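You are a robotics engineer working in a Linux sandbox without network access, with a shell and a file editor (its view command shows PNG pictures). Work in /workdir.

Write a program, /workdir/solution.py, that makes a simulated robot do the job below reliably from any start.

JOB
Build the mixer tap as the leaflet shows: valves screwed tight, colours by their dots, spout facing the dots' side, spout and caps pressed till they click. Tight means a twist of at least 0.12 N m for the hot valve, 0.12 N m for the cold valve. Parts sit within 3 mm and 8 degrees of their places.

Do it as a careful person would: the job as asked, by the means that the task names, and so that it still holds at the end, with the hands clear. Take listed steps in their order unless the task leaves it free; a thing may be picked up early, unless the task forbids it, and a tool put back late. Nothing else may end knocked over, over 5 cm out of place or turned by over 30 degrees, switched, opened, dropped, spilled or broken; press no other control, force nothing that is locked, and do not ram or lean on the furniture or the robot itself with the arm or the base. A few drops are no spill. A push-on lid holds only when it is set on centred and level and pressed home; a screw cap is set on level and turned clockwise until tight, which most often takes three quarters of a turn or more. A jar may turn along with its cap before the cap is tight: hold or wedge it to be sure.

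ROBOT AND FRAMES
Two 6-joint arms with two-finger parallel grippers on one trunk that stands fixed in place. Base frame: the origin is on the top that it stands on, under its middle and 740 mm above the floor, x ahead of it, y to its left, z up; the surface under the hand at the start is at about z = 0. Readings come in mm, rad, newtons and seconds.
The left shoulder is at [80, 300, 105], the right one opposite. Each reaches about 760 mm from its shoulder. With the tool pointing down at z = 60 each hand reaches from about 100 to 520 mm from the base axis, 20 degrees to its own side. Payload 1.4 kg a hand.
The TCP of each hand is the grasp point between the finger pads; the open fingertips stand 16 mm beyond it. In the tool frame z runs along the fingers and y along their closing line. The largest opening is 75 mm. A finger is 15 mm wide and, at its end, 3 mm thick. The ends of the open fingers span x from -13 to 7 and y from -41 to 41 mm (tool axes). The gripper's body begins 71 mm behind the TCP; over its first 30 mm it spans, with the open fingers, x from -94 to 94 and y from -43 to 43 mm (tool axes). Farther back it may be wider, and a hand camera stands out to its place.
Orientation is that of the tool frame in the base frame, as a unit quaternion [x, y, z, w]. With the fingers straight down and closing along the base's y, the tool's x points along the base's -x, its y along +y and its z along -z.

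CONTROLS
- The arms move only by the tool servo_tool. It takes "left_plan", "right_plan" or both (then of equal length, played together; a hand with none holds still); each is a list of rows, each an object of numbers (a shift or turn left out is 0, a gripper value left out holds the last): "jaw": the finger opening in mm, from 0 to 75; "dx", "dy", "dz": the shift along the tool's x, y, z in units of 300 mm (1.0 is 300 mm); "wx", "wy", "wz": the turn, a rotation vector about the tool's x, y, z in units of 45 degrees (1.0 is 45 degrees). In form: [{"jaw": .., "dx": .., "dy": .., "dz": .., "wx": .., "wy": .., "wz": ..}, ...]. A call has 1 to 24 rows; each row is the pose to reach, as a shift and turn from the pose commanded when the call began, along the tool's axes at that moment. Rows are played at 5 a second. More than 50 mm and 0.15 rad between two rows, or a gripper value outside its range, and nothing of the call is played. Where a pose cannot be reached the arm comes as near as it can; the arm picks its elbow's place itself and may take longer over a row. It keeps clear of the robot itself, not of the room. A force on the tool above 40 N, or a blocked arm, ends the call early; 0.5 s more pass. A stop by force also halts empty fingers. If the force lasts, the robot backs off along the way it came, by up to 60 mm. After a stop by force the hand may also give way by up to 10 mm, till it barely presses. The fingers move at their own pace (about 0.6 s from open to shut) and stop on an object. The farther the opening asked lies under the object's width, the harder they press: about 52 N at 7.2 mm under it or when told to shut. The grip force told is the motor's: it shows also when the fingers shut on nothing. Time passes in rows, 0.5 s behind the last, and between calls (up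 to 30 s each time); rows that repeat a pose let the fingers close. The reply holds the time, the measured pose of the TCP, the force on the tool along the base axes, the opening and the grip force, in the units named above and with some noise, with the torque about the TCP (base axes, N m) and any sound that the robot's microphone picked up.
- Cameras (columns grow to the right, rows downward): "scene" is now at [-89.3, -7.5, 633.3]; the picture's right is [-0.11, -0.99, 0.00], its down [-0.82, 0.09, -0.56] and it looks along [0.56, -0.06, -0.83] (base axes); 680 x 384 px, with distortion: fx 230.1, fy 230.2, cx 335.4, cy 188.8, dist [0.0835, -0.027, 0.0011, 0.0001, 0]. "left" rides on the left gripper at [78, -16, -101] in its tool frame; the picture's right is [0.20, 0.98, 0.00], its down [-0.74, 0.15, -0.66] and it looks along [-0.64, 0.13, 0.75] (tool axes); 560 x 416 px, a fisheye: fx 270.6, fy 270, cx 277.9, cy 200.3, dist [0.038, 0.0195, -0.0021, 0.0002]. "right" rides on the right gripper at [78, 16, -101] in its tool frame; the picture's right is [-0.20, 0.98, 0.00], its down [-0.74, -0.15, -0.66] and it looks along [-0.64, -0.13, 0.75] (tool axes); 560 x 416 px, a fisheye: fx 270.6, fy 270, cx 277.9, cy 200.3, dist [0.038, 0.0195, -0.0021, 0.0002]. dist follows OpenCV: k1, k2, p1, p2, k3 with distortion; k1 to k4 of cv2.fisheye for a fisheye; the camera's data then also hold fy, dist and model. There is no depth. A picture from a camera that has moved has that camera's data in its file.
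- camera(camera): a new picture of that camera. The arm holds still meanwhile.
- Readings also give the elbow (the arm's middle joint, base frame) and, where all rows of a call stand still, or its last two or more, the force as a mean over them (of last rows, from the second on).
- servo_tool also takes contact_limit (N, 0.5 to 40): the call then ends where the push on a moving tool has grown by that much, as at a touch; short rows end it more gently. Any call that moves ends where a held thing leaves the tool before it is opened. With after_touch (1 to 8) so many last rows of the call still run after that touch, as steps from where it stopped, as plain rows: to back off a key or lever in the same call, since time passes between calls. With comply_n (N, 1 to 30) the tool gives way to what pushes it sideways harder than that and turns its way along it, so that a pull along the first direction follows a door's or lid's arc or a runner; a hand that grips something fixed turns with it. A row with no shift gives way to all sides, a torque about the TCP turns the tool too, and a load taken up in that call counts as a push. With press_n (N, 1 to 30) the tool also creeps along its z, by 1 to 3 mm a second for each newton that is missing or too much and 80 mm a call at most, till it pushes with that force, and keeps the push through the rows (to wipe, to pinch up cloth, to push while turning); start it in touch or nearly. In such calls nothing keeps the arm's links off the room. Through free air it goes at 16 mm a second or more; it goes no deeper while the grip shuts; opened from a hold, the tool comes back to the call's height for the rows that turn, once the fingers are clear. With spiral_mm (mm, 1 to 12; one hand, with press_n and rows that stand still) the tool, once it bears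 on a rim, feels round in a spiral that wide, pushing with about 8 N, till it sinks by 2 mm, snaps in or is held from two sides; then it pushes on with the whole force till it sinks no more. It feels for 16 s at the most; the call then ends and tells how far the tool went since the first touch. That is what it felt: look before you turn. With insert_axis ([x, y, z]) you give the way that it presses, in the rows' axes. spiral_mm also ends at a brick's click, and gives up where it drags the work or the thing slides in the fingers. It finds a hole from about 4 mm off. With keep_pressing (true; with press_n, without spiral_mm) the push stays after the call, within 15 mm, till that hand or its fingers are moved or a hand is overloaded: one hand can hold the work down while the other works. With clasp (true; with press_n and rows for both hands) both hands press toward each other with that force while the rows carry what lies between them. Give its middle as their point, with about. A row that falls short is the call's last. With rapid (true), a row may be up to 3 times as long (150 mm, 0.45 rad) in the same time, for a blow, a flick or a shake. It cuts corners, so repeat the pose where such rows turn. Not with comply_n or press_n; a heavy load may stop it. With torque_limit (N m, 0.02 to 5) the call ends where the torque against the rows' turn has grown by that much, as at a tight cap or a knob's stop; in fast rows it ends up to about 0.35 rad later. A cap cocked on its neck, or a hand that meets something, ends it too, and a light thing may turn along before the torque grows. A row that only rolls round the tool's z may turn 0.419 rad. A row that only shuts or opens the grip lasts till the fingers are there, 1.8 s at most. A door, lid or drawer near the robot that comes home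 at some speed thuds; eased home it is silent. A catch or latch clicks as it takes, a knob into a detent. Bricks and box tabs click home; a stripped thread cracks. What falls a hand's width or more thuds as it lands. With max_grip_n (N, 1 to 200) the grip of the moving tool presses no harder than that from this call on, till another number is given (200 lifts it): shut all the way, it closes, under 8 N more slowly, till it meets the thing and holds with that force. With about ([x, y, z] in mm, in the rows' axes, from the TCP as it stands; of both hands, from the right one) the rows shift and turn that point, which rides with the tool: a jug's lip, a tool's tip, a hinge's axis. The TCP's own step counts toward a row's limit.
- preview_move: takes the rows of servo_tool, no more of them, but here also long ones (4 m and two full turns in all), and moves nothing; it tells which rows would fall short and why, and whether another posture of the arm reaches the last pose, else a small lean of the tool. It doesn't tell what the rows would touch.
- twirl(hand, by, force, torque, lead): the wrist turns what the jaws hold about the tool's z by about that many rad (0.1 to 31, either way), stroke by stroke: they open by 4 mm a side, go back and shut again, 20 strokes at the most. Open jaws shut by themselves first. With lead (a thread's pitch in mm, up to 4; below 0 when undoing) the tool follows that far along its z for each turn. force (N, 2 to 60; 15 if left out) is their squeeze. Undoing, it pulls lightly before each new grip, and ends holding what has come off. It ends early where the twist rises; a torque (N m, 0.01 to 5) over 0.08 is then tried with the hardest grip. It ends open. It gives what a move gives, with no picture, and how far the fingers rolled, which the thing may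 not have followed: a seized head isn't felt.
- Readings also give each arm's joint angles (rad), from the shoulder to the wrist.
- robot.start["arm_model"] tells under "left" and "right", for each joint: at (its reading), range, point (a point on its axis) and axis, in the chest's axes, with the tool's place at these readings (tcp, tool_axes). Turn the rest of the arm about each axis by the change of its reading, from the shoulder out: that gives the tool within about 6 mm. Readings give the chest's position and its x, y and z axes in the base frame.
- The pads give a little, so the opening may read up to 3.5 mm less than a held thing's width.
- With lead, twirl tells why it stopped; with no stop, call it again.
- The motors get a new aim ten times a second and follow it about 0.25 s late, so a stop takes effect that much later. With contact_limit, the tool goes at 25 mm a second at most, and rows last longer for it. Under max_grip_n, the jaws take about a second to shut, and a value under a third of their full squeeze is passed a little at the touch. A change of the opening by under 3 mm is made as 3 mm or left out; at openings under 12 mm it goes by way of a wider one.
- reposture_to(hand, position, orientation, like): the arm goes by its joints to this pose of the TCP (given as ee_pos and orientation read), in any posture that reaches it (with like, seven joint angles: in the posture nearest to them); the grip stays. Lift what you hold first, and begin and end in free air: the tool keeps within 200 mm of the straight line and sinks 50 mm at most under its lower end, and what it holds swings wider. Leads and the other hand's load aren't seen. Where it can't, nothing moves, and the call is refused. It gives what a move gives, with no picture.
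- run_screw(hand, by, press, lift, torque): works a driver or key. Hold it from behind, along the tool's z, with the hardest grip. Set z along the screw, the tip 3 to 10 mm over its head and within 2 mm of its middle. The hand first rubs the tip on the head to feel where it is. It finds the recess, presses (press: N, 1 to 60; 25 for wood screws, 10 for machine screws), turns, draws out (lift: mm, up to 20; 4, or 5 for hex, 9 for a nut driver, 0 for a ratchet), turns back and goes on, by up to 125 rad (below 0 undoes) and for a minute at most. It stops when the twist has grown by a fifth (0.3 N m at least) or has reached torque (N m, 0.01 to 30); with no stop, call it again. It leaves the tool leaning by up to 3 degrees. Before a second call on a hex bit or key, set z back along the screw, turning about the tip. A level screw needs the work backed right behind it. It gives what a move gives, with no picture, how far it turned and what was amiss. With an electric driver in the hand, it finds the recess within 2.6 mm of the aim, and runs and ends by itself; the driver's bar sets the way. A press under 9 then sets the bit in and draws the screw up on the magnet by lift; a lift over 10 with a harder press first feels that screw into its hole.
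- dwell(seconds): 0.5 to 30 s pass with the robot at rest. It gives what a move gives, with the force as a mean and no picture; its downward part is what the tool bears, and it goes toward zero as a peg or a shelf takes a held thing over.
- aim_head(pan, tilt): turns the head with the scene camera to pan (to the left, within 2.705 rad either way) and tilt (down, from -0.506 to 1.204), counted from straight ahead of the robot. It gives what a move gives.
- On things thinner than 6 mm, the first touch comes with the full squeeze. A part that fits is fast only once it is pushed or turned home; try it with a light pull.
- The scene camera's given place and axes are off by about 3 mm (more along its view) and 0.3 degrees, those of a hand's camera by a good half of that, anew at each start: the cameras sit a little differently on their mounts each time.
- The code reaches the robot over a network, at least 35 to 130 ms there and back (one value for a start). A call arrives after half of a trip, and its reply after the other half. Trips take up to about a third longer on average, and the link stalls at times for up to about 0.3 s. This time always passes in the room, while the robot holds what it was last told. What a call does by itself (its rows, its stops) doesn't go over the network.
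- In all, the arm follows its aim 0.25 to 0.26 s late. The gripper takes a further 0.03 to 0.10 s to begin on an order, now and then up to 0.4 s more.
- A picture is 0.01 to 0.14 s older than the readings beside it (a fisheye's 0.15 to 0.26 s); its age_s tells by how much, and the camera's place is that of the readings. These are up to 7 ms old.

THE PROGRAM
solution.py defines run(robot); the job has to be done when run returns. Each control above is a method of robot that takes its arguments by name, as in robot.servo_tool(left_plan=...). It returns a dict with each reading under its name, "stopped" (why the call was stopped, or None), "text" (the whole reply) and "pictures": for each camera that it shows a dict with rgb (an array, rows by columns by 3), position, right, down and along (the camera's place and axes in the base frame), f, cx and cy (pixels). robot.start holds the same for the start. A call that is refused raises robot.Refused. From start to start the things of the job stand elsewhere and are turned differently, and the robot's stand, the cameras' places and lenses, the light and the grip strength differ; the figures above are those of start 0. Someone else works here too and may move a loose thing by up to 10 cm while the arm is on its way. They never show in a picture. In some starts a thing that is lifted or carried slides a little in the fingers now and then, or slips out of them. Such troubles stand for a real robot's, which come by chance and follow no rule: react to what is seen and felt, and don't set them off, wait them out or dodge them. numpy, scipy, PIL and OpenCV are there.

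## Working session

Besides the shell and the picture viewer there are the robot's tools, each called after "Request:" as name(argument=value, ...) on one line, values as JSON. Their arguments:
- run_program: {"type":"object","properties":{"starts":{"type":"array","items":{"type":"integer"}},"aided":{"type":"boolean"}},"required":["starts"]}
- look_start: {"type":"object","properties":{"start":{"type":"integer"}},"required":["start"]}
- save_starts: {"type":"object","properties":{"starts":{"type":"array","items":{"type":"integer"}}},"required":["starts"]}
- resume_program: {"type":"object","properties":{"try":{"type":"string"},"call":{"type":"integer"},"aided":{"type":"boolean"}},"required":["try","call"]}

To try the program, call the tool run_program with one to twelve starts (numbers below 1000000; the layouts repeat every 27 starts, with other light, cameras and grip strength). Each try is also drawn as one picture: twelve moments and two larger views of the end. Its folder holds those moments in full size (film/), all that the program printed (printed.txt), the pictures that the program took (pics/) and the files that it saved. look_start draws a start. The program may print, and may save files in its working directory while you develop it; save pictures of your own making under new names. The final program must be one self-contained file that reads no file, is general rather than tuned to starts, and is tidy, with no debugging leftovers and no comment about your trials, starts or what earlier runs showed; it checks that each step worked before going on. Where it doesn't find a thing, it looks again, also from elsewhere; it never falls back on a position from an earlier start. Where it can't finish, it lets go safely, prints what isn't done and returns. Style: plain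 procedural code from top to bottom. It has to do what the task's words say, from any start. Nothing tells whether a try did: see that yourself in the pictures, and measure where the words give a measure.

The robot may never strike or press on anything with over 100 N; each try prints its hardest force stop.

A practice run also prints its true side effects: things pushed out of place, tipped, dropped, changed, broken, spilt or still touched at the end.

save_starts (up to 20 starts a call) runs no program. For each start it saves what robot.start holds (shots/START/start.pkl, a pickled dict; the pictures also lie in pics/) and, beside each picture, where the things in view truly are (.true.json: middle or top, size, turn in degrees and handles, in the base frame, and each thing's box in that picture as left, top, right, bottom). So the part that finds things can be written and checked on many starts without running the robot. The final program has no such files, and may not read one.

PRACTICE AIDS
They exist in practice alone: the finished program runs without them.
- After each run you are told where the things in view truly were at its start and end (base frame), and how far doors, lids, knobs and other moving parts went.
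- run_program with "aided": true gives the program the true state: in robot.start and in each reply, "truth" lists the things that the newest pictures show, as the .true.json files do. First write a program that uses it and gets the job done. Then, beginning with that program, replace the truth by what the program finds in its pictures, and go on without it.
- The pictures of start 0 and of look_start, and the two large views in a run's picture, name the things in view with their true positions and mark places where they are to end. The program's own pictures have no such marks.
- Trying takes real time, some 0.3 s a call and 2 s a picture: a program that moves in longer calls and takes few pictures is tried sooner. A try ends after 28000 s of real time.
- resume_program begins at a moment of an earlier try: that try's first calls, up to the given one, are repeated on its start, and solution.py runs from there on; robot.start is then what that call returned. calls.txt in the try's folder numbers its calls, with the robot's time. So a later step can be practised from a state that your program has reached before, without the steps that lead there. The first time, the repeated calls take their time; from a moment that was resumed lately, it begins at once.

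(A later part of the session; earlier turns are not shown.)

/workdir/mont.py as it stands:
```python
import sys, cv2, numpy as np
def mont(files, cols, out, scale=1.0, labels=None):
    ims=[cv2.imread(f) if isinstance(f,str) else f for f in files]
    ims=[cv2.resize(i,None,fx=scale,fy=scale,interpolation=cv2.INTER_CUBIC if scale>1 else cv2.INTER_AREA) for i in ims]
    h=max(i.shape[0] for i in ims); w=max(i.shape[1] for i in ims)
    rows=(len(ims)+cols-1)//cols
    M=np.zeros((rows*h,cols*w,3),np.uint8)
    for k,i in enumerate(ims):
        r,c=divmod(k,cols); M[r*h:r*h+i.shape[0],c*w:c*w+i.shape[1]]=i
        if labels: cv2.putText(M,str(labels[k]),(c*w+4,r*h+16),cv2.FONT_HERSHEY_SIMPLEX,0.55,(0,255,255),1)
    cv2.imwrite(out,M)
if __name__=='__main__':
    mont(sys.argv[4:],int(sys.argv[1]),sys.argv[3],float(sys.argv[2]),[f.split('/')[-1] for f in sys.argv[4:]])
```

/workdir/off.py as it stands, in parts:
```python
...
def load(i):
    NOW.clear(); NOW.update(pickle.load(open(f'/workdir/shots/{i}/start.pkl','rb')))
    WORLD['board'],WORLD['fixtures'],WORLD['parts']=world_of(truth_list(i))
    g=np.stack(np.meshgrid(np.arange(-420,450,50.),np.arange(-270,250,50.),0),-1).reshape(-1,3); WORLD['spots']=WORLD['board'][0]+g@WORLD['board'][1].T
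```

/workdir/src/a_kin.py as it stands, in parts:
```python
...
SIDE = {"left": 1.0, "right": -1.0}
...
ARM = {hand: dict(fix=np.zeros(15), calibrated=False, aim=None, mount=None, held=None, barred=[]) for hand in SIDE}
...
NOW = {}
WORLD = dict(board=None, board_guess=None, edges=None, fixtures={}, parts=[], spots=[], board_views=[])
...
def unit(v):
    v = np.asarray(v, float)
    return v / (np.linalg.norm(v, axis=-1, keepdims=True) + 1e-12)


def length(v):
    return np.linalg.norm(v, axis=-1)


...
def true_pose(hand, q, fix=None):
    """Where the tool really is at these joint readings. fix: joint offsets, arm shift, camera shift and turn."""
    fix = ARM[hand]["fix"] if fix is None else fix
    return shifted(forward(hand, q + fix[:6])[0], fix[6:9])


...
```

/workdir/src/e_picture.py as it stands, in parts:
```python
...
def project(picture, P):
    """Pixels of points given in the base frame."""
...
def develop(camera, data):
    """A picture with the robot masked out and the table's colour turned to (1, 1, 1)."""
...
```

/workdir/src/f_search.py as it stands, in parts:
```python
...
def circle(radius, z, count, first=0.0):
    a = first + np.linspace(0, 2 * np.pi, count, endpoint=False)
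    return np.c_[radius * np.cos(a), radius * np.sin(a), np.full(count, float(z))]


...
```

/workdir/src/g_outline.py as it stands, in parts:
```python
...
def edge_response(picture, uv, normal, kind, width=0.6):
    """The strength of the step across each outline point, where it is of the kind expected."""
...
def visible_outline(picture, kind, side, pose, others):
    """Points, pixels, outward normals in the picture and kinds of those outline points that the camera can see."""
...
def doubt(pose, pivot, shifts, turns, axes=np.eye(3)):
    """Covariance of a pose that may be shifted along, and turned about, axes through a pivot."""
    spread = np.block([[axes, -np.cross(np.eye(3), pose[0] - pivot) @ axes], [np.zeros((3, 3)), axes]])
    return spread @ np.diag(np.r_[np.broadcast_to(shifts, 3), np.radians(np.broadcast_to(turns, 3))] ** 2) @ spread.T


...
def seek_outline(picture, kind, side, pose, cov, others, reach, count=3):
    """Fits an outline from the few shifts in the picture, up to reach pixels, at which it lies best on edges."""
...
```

Request:
run_program(starts=[0,4,8,14,16,19], aided=true)

```text
start 0: the program ran to its end; ended at 176 s after 72 calls; force stops 0; side effects: none; picture: runs/025_start0/film.png
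truly, at the start (base frame, mm): valve cover middle [269.0, 278.0, 13.0], turned -43.0 degrees; cross handle middle [773.0, 263.0, 9.0], turned 146.0 degrees; valve cover middle [363.0, 332.0, 13.0], turned 164.0 degrees; cross handle middle [153.0, 114.0, 9.0], turned 32.0 degrees; hot valve middle [514.0, 249.0, 11.0], turned -153.0 degrees; index cap middle [148.0, -147.0, 6.0], turned 49.0 degrees; cold valve middle [562.0, 321.0, 11.0], turned -90.0 degrees; index cap middle [496.0, 410.0, 6.0], turned -43.0 degrees; spout middle [295.0, -69.0, 88.0], turned -135.0 degrees; tap leaflet middle [565.0, 35.0, 133.0], turned -139.0 degrees
truly, at the end (base frame, mm): valve cover middle [269.0, 278.0, 13.0], turned -43.0 degrees; cross handle middle [773.0, 263.0, 9.0], turned 146.0 degrees; valve cover middle [363.0, 332.0, 13.0], turned 164.0 degrees; cross handle middle [153.0, 114.0, 9.0], turned 32.0 degrees; hot valve middle [514.0, 249.0, 11.0], turned -153.0 degrees; index cap middle [148.0, -147.0, 6.0], turned 49.0 degrees; cold valve middle [562.0, 321.0, 11.0], turned -90.0 degrees; index cap middle [496.0, 410.0, 6.0], turned -43.0 degrees; spout middle [295.0, -69.0, 88.0], turned -135.0 degrees
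True ['board', 'leaflet', 'wall', 'wall 2', 'wall 3', 'stand', 'block']
left 8 8 [ 0.2 -0.   1.1 -1.4 -0.3  0.2] [-1.6  4.   3.3 -1.6  0.3 -1.3] [362.  149.2   0. ] 2.8
right 8 16 [-1.   0.4  0.8 -1.  -2.   0.2] [-2.1 -0.9  0.3  1.1 -2.  -0.2] [364.  149.6   0. ] 4.3

start 4: the program ran to its end; ended at 165 s after 70 calls; force stops 0; side effects: none; picture: runs/025_start4/film.png
truly, at the start (base frame, mm): valve cover middle [361.0, 182.0, 13.0], turned 154.0 degrees; cross handle middle [356.0, -150.0, 9.0], turned -159.0 degrees; valve cover middle [275.0, 101.0, 13.0], turned -24.0 degrees; cross handle middle [246.0, -141.0, 9.0], turned 80.0 degrees; hot valve middle [456.0, -136.0, 11.0], turned 100.0 degrees; index cap middle [57.0, 65.0, 6.0], turned 126.0 degrees; cold valve middle [613.0, -135.0, 11.0], turned 7.0 degrees; index cap middle [530.0, 2.0, 6.0], turned 30.0 degrees; spout middle [160.0, -107.0, 88.0], turned 180.0 degrees; tap leaflet middle [420.0, -340.0, 133.0], turned -174.0 degrees
truly, at the end (base frame, mm): valve cover middle [270.0, 208.0, 13.0], turned 157.0 degrees; cross handle middle [356.0, -150.0, 9.0], turned -159.0 degrees; valve cover middle [275.0, 101.0, 13.0], turned -24.0 degrees; cross handle middle [246.0, -141.0, 9.0], turned 80.0 degrees; hot valve middle [456.0, -136.0, 11.0], turned 100.0 degrees; index cap middle [57.0, 65.0, 6.0], turned 126.0 degrees; cold valve middle [613.0, -135.0, 11.0], turned 7.0 degrees; index cap middle [530.0, 2.0, 6.0], turned 30.0 degrees; spout middle [160.0, -107.0, 88.0], turned 180.0 degrees; tap leaflet middle [420.0, -340.0, 133.0], turned -174.0 degrees
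True ['board', 'leaflet', 'wall', 'wall 2', 'wall 3', 'stand', 'block']
left 8 8 [-0.5  0.3  0.4 -0.6 -1.8  0.7] [-1.5  4.3  0.4 -1.2 -0.4 -0.2] [360.4   1.1   0. ] 2.6
right 8 16 [-0.6  0.7 -0.7  2.3 -0.5 -1. ] [ 5.8  1.7 -3.2  1.6 -0.7 -0.8] [362.4   1.5   0. ] 3.5

start 8: the program ran to its end; ended at 183 s after 74 calls; force stops 0; side effects: none; picture: runs/025_start8/film.png
truly, at the start (base frame, mm): valve cover middle [191.0, -62.0, 13.0], turned 42.0 degrees; cross handle middle [114.0, -18.0, 9.0], turned -150.0 degrees; valve cover middle [745.0, -275.0, 13.0], turned 113.0 degrees; cross handle middle [336.0, -363.0, 9.0], turned -33.0 degrees; hot valve middle [354.0, -89.0, 11.0], turned 66.0 degrees; index cap middle [534.0, -511.0, 6.0], turned 28.0 degrees; cold valve middle [297.0, -28.0, 42.0], turned 100.0 degrees; index cap middle [139.0, -81.0, 6.0], turned 37.0 degrees; spout middle [599.0, -306.0, 88.0], turned -45.0 degrees; tap leaflet middle [593.0, -11.0, 133.0], turned -45.0 degrees
truly, at the end (base frame, mm): valve cover middle [191.0, -62.0, 13.0], turned 42.0 degrees; cross handle middle [114.0, -18.0, 9.0], turned -150.0 degrees; valve cover middle [745.0, -275.0, 13.0], turned 113.0 degrees; cross handle middle [336.0, -363.0, 9.0], turned -33.0 degrees; hot valve middle [354.0, -89.0, 11.0], turned 66.0 degrees; index cap middle [534.0, -511.0, 6.0], turned 28.0 degrees; cold valve middle [297.0, -28.0, 42.0], turned 100.0 degrees; index cap middle [139.0, -81.0, 6.0], turned 37.0 degrees; spout middle [599.0, -306.0, 88.0], turned -45.0 degrees
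True ['board', 'leaflet', 'wall', 'wall 2', 'wall 3', 'stand', 'block']
left 9 8 [ 0.3  0.4 -0.3 -3.1  2.1 -5.3] [-16.   -3.7   0.4   0.6  -0.3  -1.9] [ 384.2 -242.1    0. ] 3.1
right 8 16 [-0.9 -0.2 -0.5 -3.6 -2.4 -3.8] [-15.5   0.1  -2.    1.6   1.2   0.5] [ 384.7 -241.2    0. ] 2.8

start 14: the program ran to its end; ended at 182 s after 74 calls; force stops 0; side effects: none; picture: runs/025_start14/film.png
truly, at the start (base frame, mm): valve cover middle [639.0, 179.0, 13.0], turned 112.0 degrees; cross handle middle [679.0, 336.0, 9.0], turned -77.0 degrees; valve cover middle [179.0, 173.0, 13.0], turned 27.0 degrees; cross handle middle [140.0, -167.0, 9.0], turned -155.0 degrees; hot valve middle [448.0, 125.0, 15.0], turned -59.0 degrees; index cap middle [106.0, -107.0, 6.0], turned -93.0 degrees; cold valve middle [601.0, 127.0, 11.0], turned 146.0 degrees; index cap middle [429.0, 335.0, 6.0], turned -99.0 degrees; spout middle [260.0, -104.0, 88.0], turned -135.0 degrees; tap leaflet middle [589.0, -110.0, 133.0], turned -134.0 degrees
truly, at the end (base frame, mm): valve cover middle [639.0, 179.0, 13.0], turned 112.0 degrees; cross handle middle [679.0, 336.0, 9.0], turned -77.0 degrees; valve cover middle [179.0, 173.0, 13.0], turned 27.0 degrees; cross handle middle [140.0, -167.0, 9.0], turned -155.0 degrees; hot valve middle [448.0, 125.0, 15.0], turned -59.0 degrees; index cap middle [106.0, -107.0, 6.0], turned -93.0 degrees; cold valve middle [601.0, 127.0, 11.0], turned 146.0 degrees; index cap middle [429.0, 335.0, 6.0], turned -99.0 degrees; spout middle [260.0, -104.0, 88.0], turned -135.0 degrees
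True ['board', 'leaflet', 'wall', 'wall 2', 'wall 3', 'stand', 'block']
left 8 8 [-0.1 -0.3  0.5 -1.5  0.8  0.9] [-2.8 -1.2 -0.3 -0.3  0.1 -1.8] [327.5 113.2   0. ] 2.7
right 8 16 [ 0.4  0.2 -0.  -1.6  2.6 -2.1] [-8.2  5.7 -1.2  1.2  0.3  1. ] [328.4 113.9   0. ] 3.6

start 16: the program ran to its end; ended at 163 s after 71 calls; force stops 0; side effects: none; picture: runs/025_start16/film.png
truly, at the start (base frame, mm): valve cover middle [304.0, 135.0, 13.0], turned 114.0 degrees; cross handle middle [195.0, -82.0, 9.0], turned 60.0 degrees; valve cover middle [452.0, -170.0, 13.0], turned -93.0 degrees; cross handle middle [537.0, -182.0, 9.0], turned 174.0 degrees; hot valve middle [234.0, -4.0, 11.0], turned 163.0 degrees; index cap middle [730.0, -6.0, 6.0], turned 115.0 degrees; cold valve middle [177.0, 44.0, 11.0], turned 161.0 degrees; index cap middle [89.0, -43.0, 6.0], turned 135.0 degrees; spout middle [640.0, 107.0, 88.0], turned 0.0 degrees; tap leaflet middle [487.0, 354.0, 133.0], turned 1.0 degrees
truly, at the end (base frame, mm): valve cover middle [304.0, 135.0, 13.0], turned 114.0 degrees; cross handle middle [195.0, -82.0, 9.0], turned 60.0 degrees; valve cover middle [452.0, -170.0, 13.0], turned -93.0 degrees; cross handle middle [537.0, -182.0, 9.0], turned 174.0 degrees; hot valve middle [234.0, -4.0, 11.0], turned 163.0 degrees; index cap middle [730.0, -6.0, 6.0], turned 115.0 degrees; cold valve middle [177.0, 44.0, 11.0], turned 161.0 degrees; index cap middle [89.0, -43.0, 6.0], turned 135.0 degrees; spout middle [640.0, 107.0, 88.0], turned 0.0 degrees; tap leaflet middle [487.0, 354.0, 133.0], turned 1.0 degrees
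True ['board', 'leaflet', 'wall', 'wall 2', 'wall 3', 'stand', 'block']
left 8 8 [-0.4 -0.1  0.1 -1.7  1.1 -3.6] [-6.6 -7.4 -2.5 -0.9  0.3 -0.8] [444.6   1.3   0. ] 3.0
right 8 16 [-0.2  0.7 -0.1  0.2  0.6 -0.6] [ 1.3  2.7  0.7 -0.5 -0.3 -2.3] [443.8   1.6   0. ] 3.0

start 19: the program ran to its end; ended at 111 s after 51 calls; force stops 0; side effects: none; picture: runs/025_start19/film.png
truly, at the start (base frame, mm): valve cover middle [240.0, 601.0, 13.0], turned 163.0 degrees; cross handle middle [447.0, 580.0, 9.0], turned 102.0 degrees; valve cover middle [27.0, 119.0, 13.0], turned -149.0 degrees; cross handle middle [213.0, -47.0, 9.0], turned -73.0 degrees; hot valve middle [327.0, 418.0, 11.0], turned 159.0 degrees; index cap middle [374.0, -137.0, 6.0], turned 39.0 degrees; cold valve middle [384.0, 645.0, 11.0], turned 179.0 degrees; index cap middle [287.0, 739.0, 6.0], turned 59.0 degrees; spout middle [357.0, 60.0, 88.0], turned -90.0 degrees; tap leaflet middle [563.0, 303.0, 133.0], turned -87.0 degrees
truly, at the end (base frame, mm): valve cover middle [240.0, 601.0, 13.0], turned 163.0 degrees; cross handle middle [447.0, 580.0, 9.0], turned 102.0 degrees; valve cover middle [27.0, 119.0, 13.0], turned -149.0 degrees; cross handle middle [213.0, -47.0, 9.0], turned -73.0 degrees; hot valve middle [327.0, 418.0, 11.0], turned 159.0 degrees; index cap middle [374.0, -137.0, 6.0], turned 39.0 degrees; cold valve middle [384.0, 645.0, 11.0], turned 179.0 degrees; index cap middle [287.0, 739.0, 6.0], turned 59.0 degrees; spout middle [357.0, 60.0, 88.0], turned -90.0 degrees; tap leaflet middle [563.0, 303.0, 133.0], turned -87.0 degrees
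True ['board', 'leaflet', 'wall', 'wall 2', 'wall 3', 'stand']
left 0 0 [0. 0. 0. 0. 0. 0.] [0. 0. 0. 0. 0. 0.] [252. 260.   0.] 0.0
right 8 8 [0.5 0.1 1.3 3.9 1.7 1.9] [19.1 -0.6 -1.5 -1.  -0.5 -0.4] [254.5 261.9   0. ] 2.8
```

```bash
cd /workdir
cat > viz.py <<'E'
from off import *
from mont import mont
def shots(run): return pickle.load(open(f'/workdir/runs/{run}/shots.pkl','rb'))
def restore(s):
    NOW.clear(); NOW.update(s['now'])
    for h in SIDE: ARM[h].update(s['arm'][h])
    WORLD.update(s['world'])
    return develop(s['camera'],s['data'])
def all_truth(S):
    return list({(t['name'],tuple(t['centre'])):t for s in S for t in s['now'].get('truth',[])}.values())
def crop(pic,centre,half=40,scale=5,marks=(),gain=1.0):
    u,v=project(pic,centre); k=scale
    M=np.array([[k,0,-k*(u-half)],[0,k,-k*(v-half)]],float)
    im=cv2.warpAffine(np.clip(pic['rgb'][...,::-1]*gain,0,255).astype(np.uint8),M,(int(2*half*k),int(2*half*k)),flags=cv2.INTER_CUBIC)
    for uv,col in marks:
        for p in uv: cv2.circle(im,(int(round((M[0,0]*p[0]+M[0,2])*4)),int(round((M[1,1]*p[1]+M[1,2])*4))),4,col,-1,cv2.LINE_AA,2)
    return im
E
cat > q1.py <<'E'
from viz import *
name=sys.argv[1]; ims=[];labs=[]
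for run in ['024_start22','025_start0','025_start4','025_start8','025_start14','025_start16','025_start19']:
    S=shots(run)
    for s in S:
        if s['tag']!=name and not (name=='valve' and s['tag'] in('hot valve','cold valve')): continue
        pic=restore(s)
        ps=[p for p in WORLD['parts'] if p['name']==s['tag']]
        ax=pic['axes']@np.array([0,0,1.]); sight=true_pose(pic['camera'],pic['q'])[1]@unit([-0.29,0,1])
        p=max(ps,key=lambda p:unit(p['pose'][0]-pic['eye'])@sight)
        kind=p['kind']; side=s['tag'].split()[0] if kind=='valve' else None
        mid=p['pose'][0]+p['pose'][1][:,2]*{'valve':35,'spout':70}.get(kind,10)
        if kind=='spout': mid=mid+p['pose'][1]@[0,-45,10]
        f=seek_outline(pic,kind,side,p['pose'],doubt(p['pose'],mid,[3,3,1],[0.5,0.5,3]),[],6)
        P,uv,n,k=visible_outline(pic,kind,side,f['pose'],[])
        d=length(mid-pic['eye']); half={'valve':42,'spout':100,'handle':36,'cover':27,'cap':16}[kind]*270/d
        ims.append(crop(pic,mid,half,150/half,[(uv[::2],(0,255,0))]));labs.append(run[9:]+' %.2f d%d'%(f['share'],d))
        print(run,s['tag'],(f['pose'][0]-p['pose'][0]).round(1),round(f['share'],2),round(f['support']))
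mont(ims[:15],5,'v/a.png',1,labs)
E
python3 q1.py 'valve cover'
```

```text
024_start22 valve cover [5.7 1.5 0. ] 0.29 29
024_start22 valve cover [ 1.9 -0.2  0.4] 0.52 52
025_start0 valve cover [-0.3  0.4  0.2] 0.83 82
025_start0 valve cover [-3.6  1.  -0.3] 0.52 51
025_start4 valve cover [-0.2 -2.3  0. ] 0.04 4
025_start4 valve cover [ 0.8  1.8 -0.1] 0.56 56
025_start8 valve cover [1.6 1.1 0.3] 0.65 65
025_start8 valve cover [ 6.3 -3.4  1.6] 0.65 78
025_start14 valve cover [ 3.5  3.5 -0.1] 0.43 52
025_start14 valve cover [1.9 0.7 0.8] 0.78 77
025_start16 valve cover [ 2.1 -2.4 -0.3] 0.59 58
025_start16 valve cover [ 0.4  1.1 -0.8] 0.57 56
025_start19 valve cover [-2.6  2.3 -0.1] 0.19 19
025_start19 valve cover [-0.1  1.8 -0. ] 0.17 17
```

View /workdir/v/a.png

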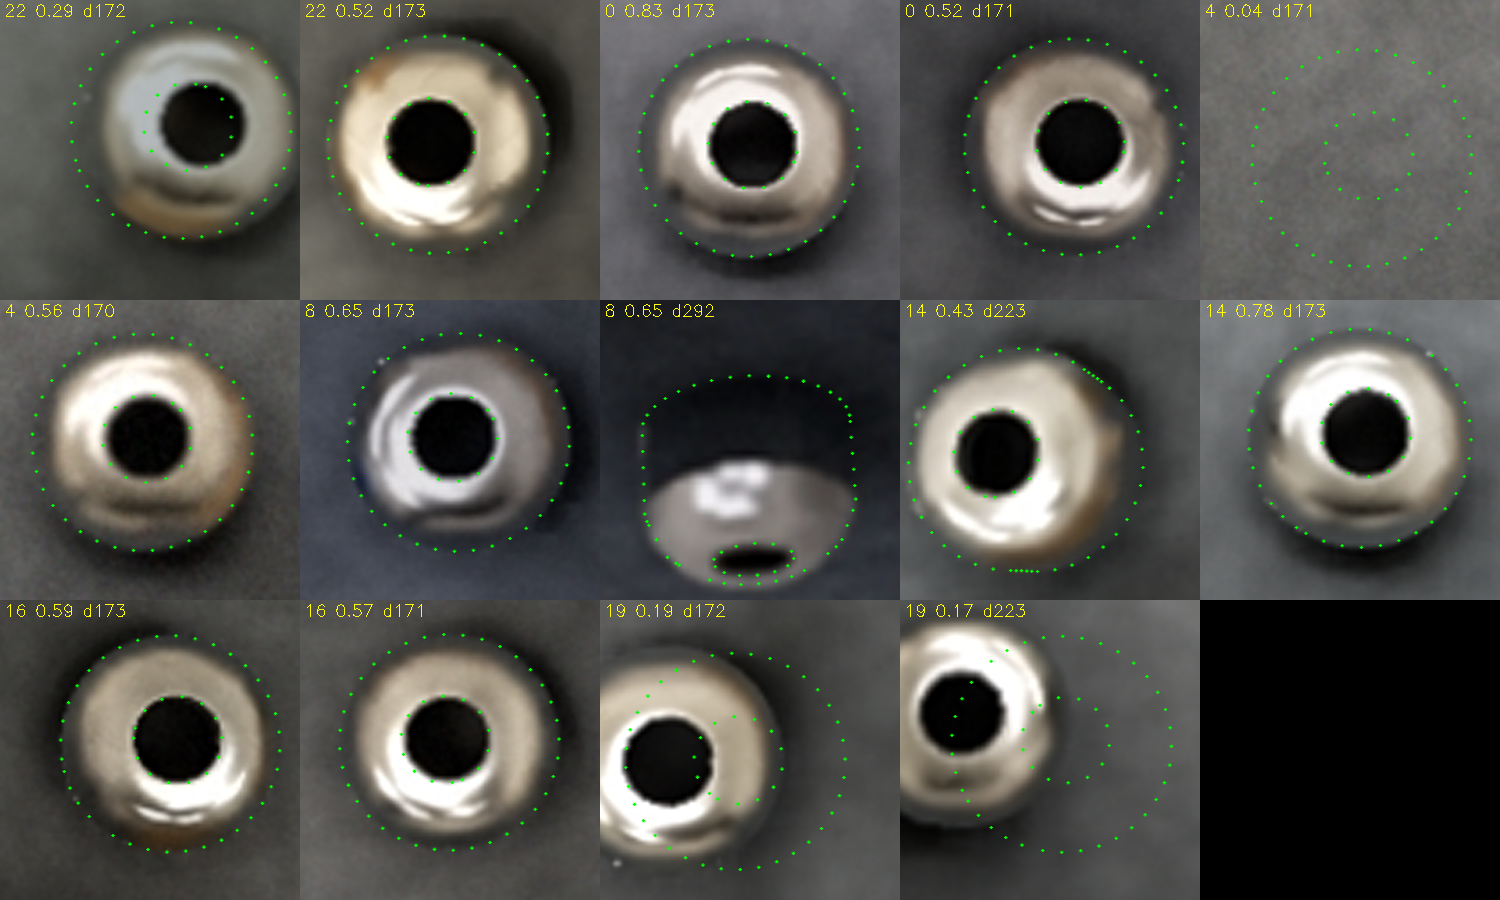

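```bash
cd /workdir && python3 q1.py 'cross handle' && cp v/a.png v/b.png && python3 q1.py 'index cap' && cp v/a.png v/c.png && python3 q1.py valve
```

```text
024_start22 cross handle [-0.9  4.5  0.1] 0.63 94
024_start22 cross handle [-2.5 -1.9 -0.5] 0.62 104
025_start0 cross handle [1.8 5.8 0.4] 0.59 100
025_start0 cross handle [ 0.1 -1.   0.6] 0.64 99
025_start4 cross handle [-1.7  0.6 -0.3] 0.59 100
025_start4 cross handle [-3.   0.9 -0.4] 0.65 98
025_start8 cross handle [ 1.2  1.7 -0. ] 0.57 86
025_start8 cross handle [ 2.3 -2.3 -0.6] 0.61 93
025_start14 cross handle [ 2.5  2.7 -0.3] 0.57 98
025_start14 cross handle [-4.2  1.1 -0.4] 0.58 86
025_start16 cross handle [-0.5  3.6 -0.1] 0.59 89
025_start16 cross handle [ 0.3 -1.3 -0.9] 0.55 85
025_start19 cross handle [ 2.1  4.9 -0. ] 0.28 42
025_start19 cross handle [-2.4 -0.8 -0.9] 0.61 95
024_start22 index cap [1.8 0.5 0. ] 0.11 6
024_start22 index cap [-1.  -0.3 -0.5] 0.84 55
025_start0 index cap [-1.3  2.7 -0. ] 0.94 46
025_start0 index cap [-6.2  0.6 -0.4] 0.86 42
025_start4 index cap [-2.9  1.1  0.5] 0.87 42
025_start4 index cap [ 2.5  3.6 -0.3] 0.91 45
025_start8 index cap [ 2.2 -4.   0.5] 0.92 45
025_start8 index cap [ 2.4  1.3 -0.1] 0.93 46
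025_start14 index cap [ 1.   2.  -0.2] 0.86 42
025_start14 index cap [-0.2 -0.1  0.3] 0.95 47
025_start16 index cap [ 2.8 -0.1  0.1] 0.89 57
025_start16 index cap [-1.5  4.   0.3] 0.95 47
025_start19 index cap [ 1.1  1.2 -0. ] 0.06 3
025_start19 index cap [-3.2 -0.  -0.6] 0.88 43
024_start22 hot valve [ 0.5  2.4 -0.4] 0.53 100
024_start22 cold valve [0.2 3.4 0. ] 0.56 102
025_start0 hot valve [-0.   1.3 -0. ] 0.44 80
025_start0 cold valve [-0.1  3.3  0.1] 0.39 71
025_start4 hot valve [ 1.4  1.3 -0.2] 0.35 62
025_start4 cold valve [-1.3 -1.8 -0.3] 0.29 48
025_start8 hot valve [-5.  -3.5  0. ] 0.11 22
025_start8 cold valve [4.4 0.5 0.1] 0.65 85
025_start14 hot valve [-2.1  1.4  0. ] 0.19 32
025_start14 cold valve [ 1.3  1.5 -0.2] 0.38 72
025_start16 cold valve [ 2.8 -1.5  0.4] 0.45 79
025_start16 hot valve [-0.9  5.8 -0. ] 0.44 83
025_start19 hot valve [-0.1  3.9 -0.1] 0.16 29
025_start19 cold valve [-3.8  1.4 -0. ] 0.12 23
```

View /workdir/v/b.png

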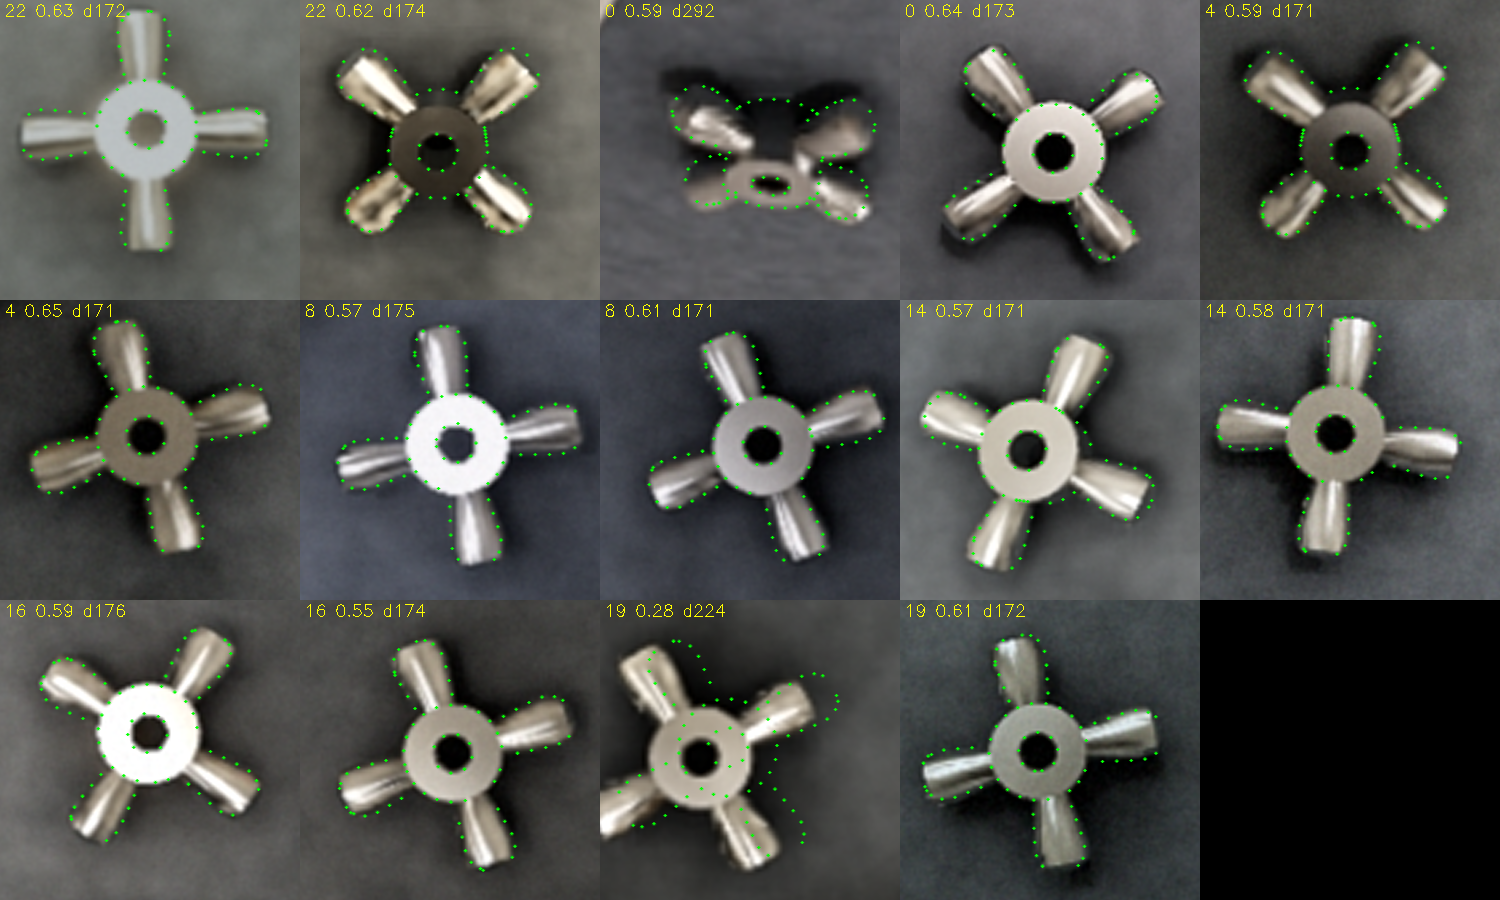

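View /workdir/v/c.png

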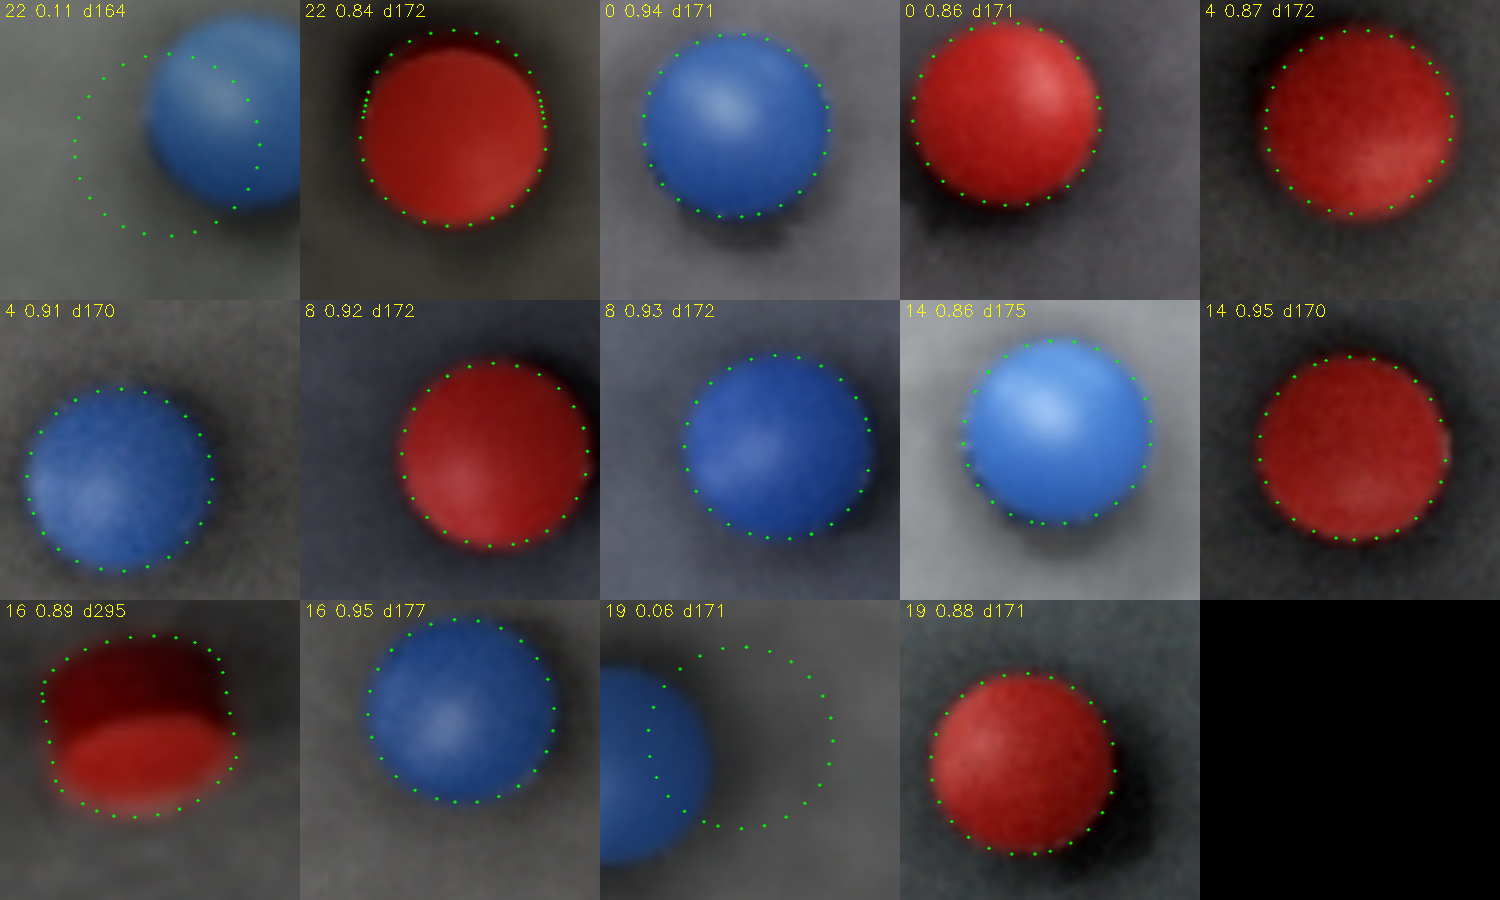

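View /workdir/v/a.png

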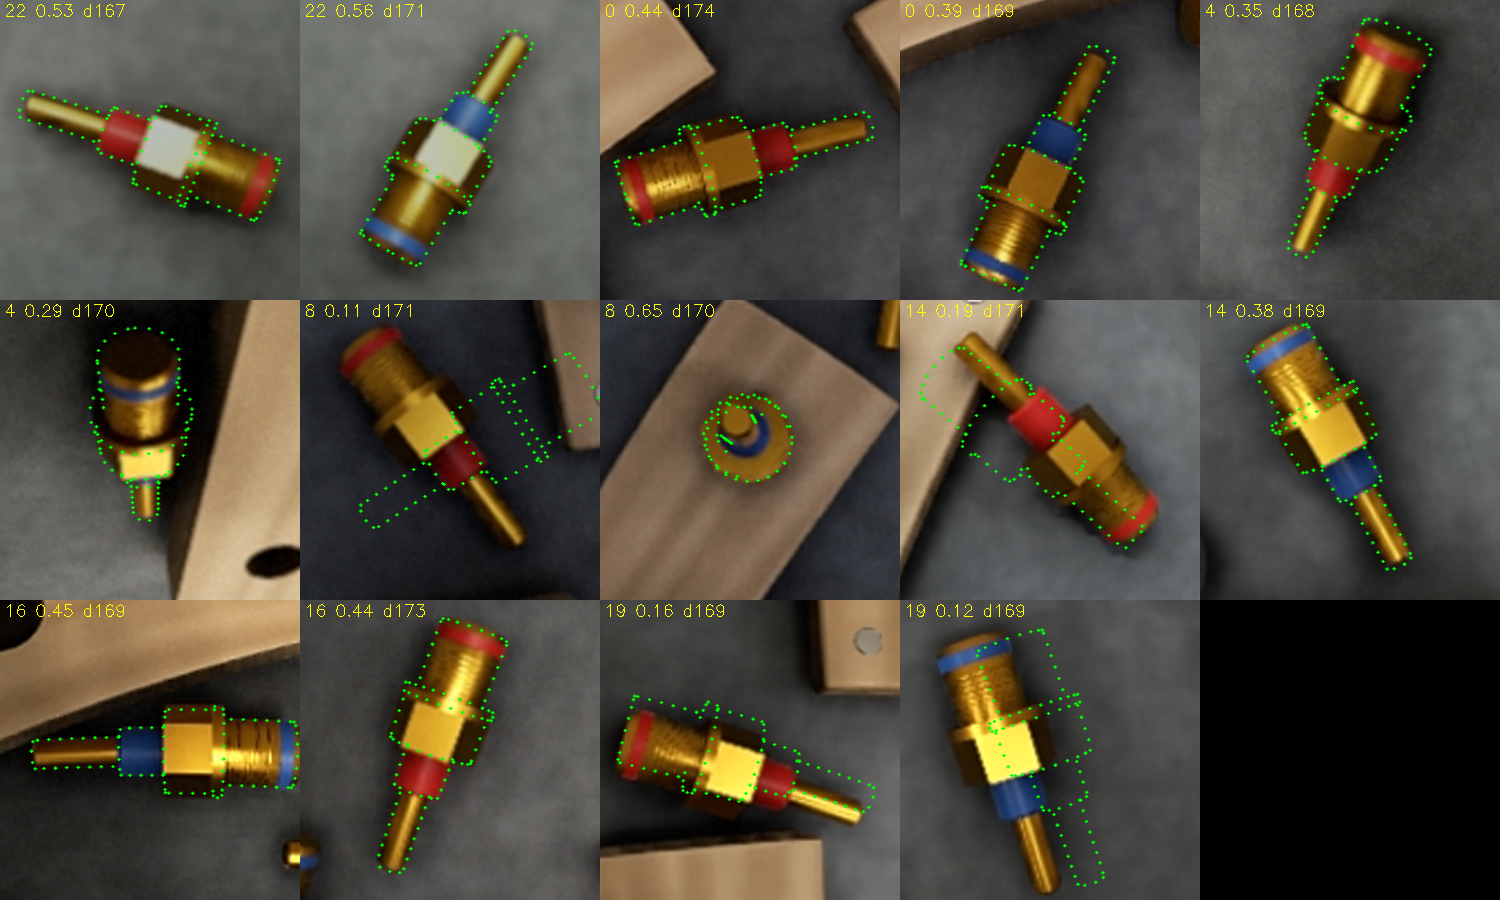

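```bash
cd /workdir && grep -l "torque_limit\|60" e*.py | head; for f in e6.py e10.py; do echo "== $f"; cut -c1-220 $f | head -40; done; tail -25 runs/010_start22/printed.txt | cut -c1-200; echo; tail -12 runs/021_start22/printed.txt | cut -c1-250
```

```text
e1.py
e2.py
e4.py
e5.py
e6.py
e7.py
e9.py
== e6.py
import re
def prev(h,poses,jaw=None):
    p0,R0=pose(h)
    rows=[row(R0.T@(p-p0),Rot.from_matrix(R0.T@R).as_rotvec(),jaw) for p,R in poses]
    return S.r.preview_move(**{h+'_plan':rows})
def run(robot):
    init(robot); h='right'; rng=np.random.default_rng(1); out=[]
    S.last=call('dwell',seconds=.5)
    T=pickle.load(open('/workdir/T22.pkl','rb')); world_from_truth(T)
    go(h,[200,-260,110],ori(20,10),jaw=45); q0=qof(h); print(q0,qof('left'))
    while len(out)<900:
        kind=len(out)%3
        p=[rng.uniform([-120,-120,15],[120,60,250]),rng.uniform([-100,-450,15],[220,-150,250]),rng.uniform([-100,-100,15],[250,330,200])][kind]
        R=ori(rng.uniform(-180,180),rng.uniform(-35,50)); q,room=ik(h,p,R)
        if room<.05: continue
        Q=q0+np.linspace(0,1,25)[:,None]*(q-q0); cl=clearance(h,Q,45,POST+arm_solids('left',qof('left'),45),slack=0,floor=False)
        if cl.min()>45: continue
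        k=max(1,np.argmax(cl<min(65,cl[0]-1))); t=np.r_[np.linspace(0,k/24,9)[1:],np.linspace(k/24,1,17)[1:]]
        Q=q0+t[:,None]*(q-q0); P,Rs,_=fk(h,Q)
        try: r=prev(h,list(zip(P,Rs)))
        except S.r.Refused as e: print(e); continue
        out.append((Q,r['text']))
    pickle.dump((q0,qof('left'),out),open('guard.pkl','wb'))
== e10.py
import pickle
def run(robot):
    NOW.update(robot.start,robot=robot); note_mounts(robot.start); out=[dict(NOW,robot=None)]
    for h in SIDE: raise_arm(h)
    for pan,tilt in((None,None),(-.65,.95),(0,.95),(.65,.95)):
        if pan is not None: call('aim_head',pan=pan,tilt=tilt)
        call('camera',camera='scene'); out.append(dict(NOW,robot=None))
    pickle.dump(out,open('scene.pkl','wb'))
grip t 148.6 p [377.9, 162.2, 84.3] F [-3.4, -0.4, -0.2] M [-0.11, -0.15, 0.05] w 21.3 20.2
turn t 150.8 p [375.8, 161.8, 82.7] F [-1.5, -1.1, 0.8] M [-0.04, -0.06, 0.01] w 21.3 22.1
    err [ 0.8 -3.7 -0.5] [-0.6 -0.3  0.6]
turn t 152.9 p [374.2, 162.6, 81.8] F [-1.5, -3.4, 0.4] M [0.1, -0.19, 0.03] w 21.3 22.3
    err [-1.9 -4.7 -1.4] [-1.5  0.7  0.7]
turn t 155.1 p [373.8, 164.2, 82.7] F [-0.5, -8.3, 1.6] M [0.07, -0.06, 0.06] w 21.3 24.0
    err [-4.2 -3.8 -0.5] [-1.5  1.1 -1. ]
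   truth hot valve ([378.0, 166.0, 78.0], -124.0, 0)
grip t 156.6 p [377.9, 176.9, 85.7] F [0.1, -0.6, 0.1] M [-0.06, -0.01, 0.07] w 40.2 0.1
back t 161.1 p [374.5, 165.9, 82.7] F [0.6, -0.8, 0.5] M [0.05, 0.05, -0.03] w 40.2 0.1
grip t 163.3 p [377.8, 161.5, 82.4] F [-4.3, 0.5, 0.2] M [-0.38, -0.23, 0.08] w 22.8 22.0
turn t 166.0 p [375.5, 162.0, 81.9] F [-4.2, 0.2, 0.5] M [-0.23, -0.11, 0.04] w 21.3 21.0
    err [ 0.5 -3.5 -0.9] [-0.7 -0.1  0.6]
turn t 168.2 p [373.9, 162.8, 81.7] F [5.7, -5.5, 0.5] M [-0.01, 0.17, 0.07] w 21.3 20.2
    err [-2.2 -4.5 -1.1] [-1.4  0.6  0.3]
turn t 170.7 p [374.0, 164.6, 82.1] F [0.6, -7.7, -0.5] M [0.02, -0.12, 0.23] w 21.3 22.3
    err [-4.  -3.4 -0.7] [-1.5  1.1  0.6]
   truth hot valve ([378.0, 166.0, 77.0], 118.0, 0)
grip t 172.2 p [376.8, 179.2, 85.8] F [-0.4, 0.1, -1.2] M [-0.05, 0.01, 0.03] w 40.2 0.2
back t 176.7 p [374.8, 165.3, 83.1] F [3.7, -1.4, 1.2] M [0.07, 0.0, -0.04] w 40.2 0.1
grip t 178.9 p [377.3, 161.4, 83.3] F [4.2, -1.4, 0.7] M [-0.17, 0.04, 0.0] w 21.7 21.7
   >> stopped in row 3 (left hand): the torque grew by the amount asked; the commanded pose is now the measured one
turn t 180.1 p [376.9, 159.9, 82.8] F [2.8, -1.7, 1.8] M [-0.06, 0.07, 0.01] w 21.7 22.7
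    err [ 1.9 -5.6  0.4] [-0.7 -0.1 30.3]
   truth hot valve ([378.0, 166.0, 77.0], 109.0, 0)

-13 t 314.0 p [374.1, 178.5, 133.2] F [-3.1, 7.6, 22.6] M [0.05, 0.11, 0.02] w 0.0 42.5
   truth index cap ([379.0, 166.0, 112.0], 177.0, 1)
-16 t 315.2 p [373.7, 178.1, 130.9] F [-1.8, 9.5, 23.4] M [0.01, 0.16, 0.02] w 0.0 42.8
   truth index cap ([379.0, 166.0, 112.0], 177.0, 1)
-19 t 316.4 p [372.6, 178.5, 129.2] F [-4.0, 7.6, 27.8] M [0.06, 0.14, -0.01] w 0.0 42.5
   truth index cap ([379.0, 166.0, 112.0], 177.0, 1)
-22 t 317.6 p [372.4, 178.3, 128.3] F [-3.9, 10.2, 33.1] M [0.04, 0.18, 0.03] w 0.0 42.3
   truth index cap ([379.0, 166.0, 112.0], 177.0, 1)
   >> stopped in row 2 (left hand): the force on the tool passed its limit at 45 N (the readings are from after the stop); the commanded pose is now the measured one
-25 t 318.5 p [368.5, 178.5, 135.2] F [-3.8, 4.3, 16.7] M [0.08, 0.06, 0.11] w 9.8 0.0
   truth index cap ([379.0, 166.0, 112.0], 176.0, 1)
   truth index cap ([378.0, 166.0, 112.0], 177.0, 0)
```

```bash
cd /workdir && cat > q2.py <<'E'
# mean residual (mm, outward) by height and radius bins, from good fits
from viz import *
import pickle
name=sys.argv[1]; rows=[]
cases=[]
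for run in ['024_start22','025_start0','025_start4','025_start8','025_start14','025_start16','025_start19']:
    for s in shots(run):
        if s['tag']!=name and not (name=='valve' and s['tag'] in('hot valve','cold valve')): continue
        pic=restore(s)
        ps=[p for p in WORLD['parts'] if p['name']==s['tag']]
        sight=true_pose(pic['camera'],pic['q'])[1]@unit([-0.29,0,1])
        p=max(ps,key=lambda p:unit(p['pose'][0]-pic['eye'])@sight)
        kind=p['kind']; side=s['tag'].split()[0] if kind=='valve' else None
        mid=p['pose'][0]+p['pose'][1][:,2]*{'valve':35,'spout':70}.get(kind,10)
        cov=doubt(p['pose'],mid,[6,6,0.7],[0.5,0.5,3])
        f=seek_outline(pic,kind,side,p['pose'],cov,[],22,5)
        if f['share']<0.27: continue
        P,uv,n,k=visible_outline(pic,kind,side,f['pose'],[])
        st=np.arange(-3,3.1,.2); r=edge_response(pic,uv[:,None]+st[:,None]*n[:,None],n[:,None],k[:,None])
        L=(P-f['pose'][0])@f['pose'][1]; d=length(P-pic['eye'])/270
        for l,rr,dd in zip(L,r,d): rows.append((np.hypot(*l[:2]),l[2],st[rr.argmax()]*dd,rr.max()))
rows=np.array(rows)
from collections import defaultdict
B=defaultdict(list)
for r,z,o,s in rows:
    key=(round(r/3)*3,0) if name=='cross handle' and r>12 else (round(r*2)/2,round(z/3)*3 if name=='valve' else round(z)) if name!='spout' else (round(min(r,30)),round(z/8)*8 if r<20 else 0)
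    B[key].append((o,s))
for k in sorted(B,key=lambda k:(k[1],k[0])):
    v=np.array(B[k])
    if len(v)>=14: print(k,len(v),'off %.2f'%np.median(v[:,0]),'s %.2f'%np.median(v[:,1]),end=' | ')
print()
E
for n in 'valve cover' 'cross handle' 'index cap' valve; do echo "== $n"; python3 q2.py "$n"; done; python3 q1.py spout
```

```text
== valve cover
(18.5, 0) 98 off -0.17 s 0.15 | (18.5, 16) 805 off -1.85 s 0.31 | (7.0, 26) 351 off -0.23 s 1.64 | (11.0, 26) 14 off -2.02 s 1.23 | 
== cross handle
(11.0, 0) 84 off -0.27 s 0.74 | (15, 0) 221 off -1.13 s 0.79 | (18, 0) 120 off -0.86 s 0.80 | (21, 0) 220 off -1.04 s 0.79 | (24, 0) 249 off -1.16 s 0.71 | (27, 0) 573 off -0.27 s 0.76 | (4.5, 17) 238 off -0.24 s 1.42 | (11.0, 17) 429 off 0.00 s 1.05 | 
== index cap
(9.5, 0) 192 off -0.13 s 0.33 | (9.5, 10) 477 off 0.00 s 0.33 | 
== valve
(9.0, 0) 206 off -0.24 s 0.21 | (9.0, 3) 44 off -0.24 s 0.19 | (9.0, 6) 44 off -0.19 s 0.23 | (9.0, 9) 44 off -0.50 s 0.23 | (9.0, 12) 44 off -0.31 s 0.22 | (9.0, 15) 22 off -0.23 s 0.19 | (9.0, 18) 44 off -0.25 s 0.18 | (12.5, 18) 210 off -0.38 s 0.14 | (11.5, 21) 22 off 0.86 s 0.21 | (12.5, 21) 291 off 0.59 s 0.17 | (11.5, 24) 44 off 1.02 s 0.19 | (11.5, 27) 44 off 1.15 s 0.19 | (11.5, 30) 22 off 1.12 s 0.20 | (11.5, 33) 303 off 0.13 s 0.21 | (6.5, 36) 28 off 0.06 s 0.23 | (6.5, 39) 40 off 0.00 s 0.21 | (6.5, 42) 40 off 0.00 s 0.25 | (6.5, 45) 187 off -0.26 s 0.30 | (4.0, 48) 38 off -0.79 s 0.24 | (4.0, 51) 48 off -1.10 s 0.39 | (4.0, 54) 48 off -1.19 s 0.40 | (4.0, 57) 48 off -1.08 s 0.40 | (4.0, 60) 48 off -1.07 s 0.41 | (4.0, 63) 48 off -1.51 s 0.43 | (4.0, 66) 24 off -1.35 s 0.46 | (4.0, 69) 142 off -1.76 s 0.38 | 
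024_start22 spout [-2.8  0.9  0. ] 0.64 84
025_start0 spout [ 1.5 -0.  -0.2] 0.56 70
025_start4 spout [-0.5  1.5 -1. ] 0.49 100
025_start8 spout [-1.6 -2.3 -0.3] 0.39 72
025_start14 spout [ 0.8 -0.2 -0.2] 0.6 79
025_start16 spout [4.9 2.3 1.1] 0.49 94
025_start19 spout [ 1.2 -4.5 -0.2] 0.46 55
```

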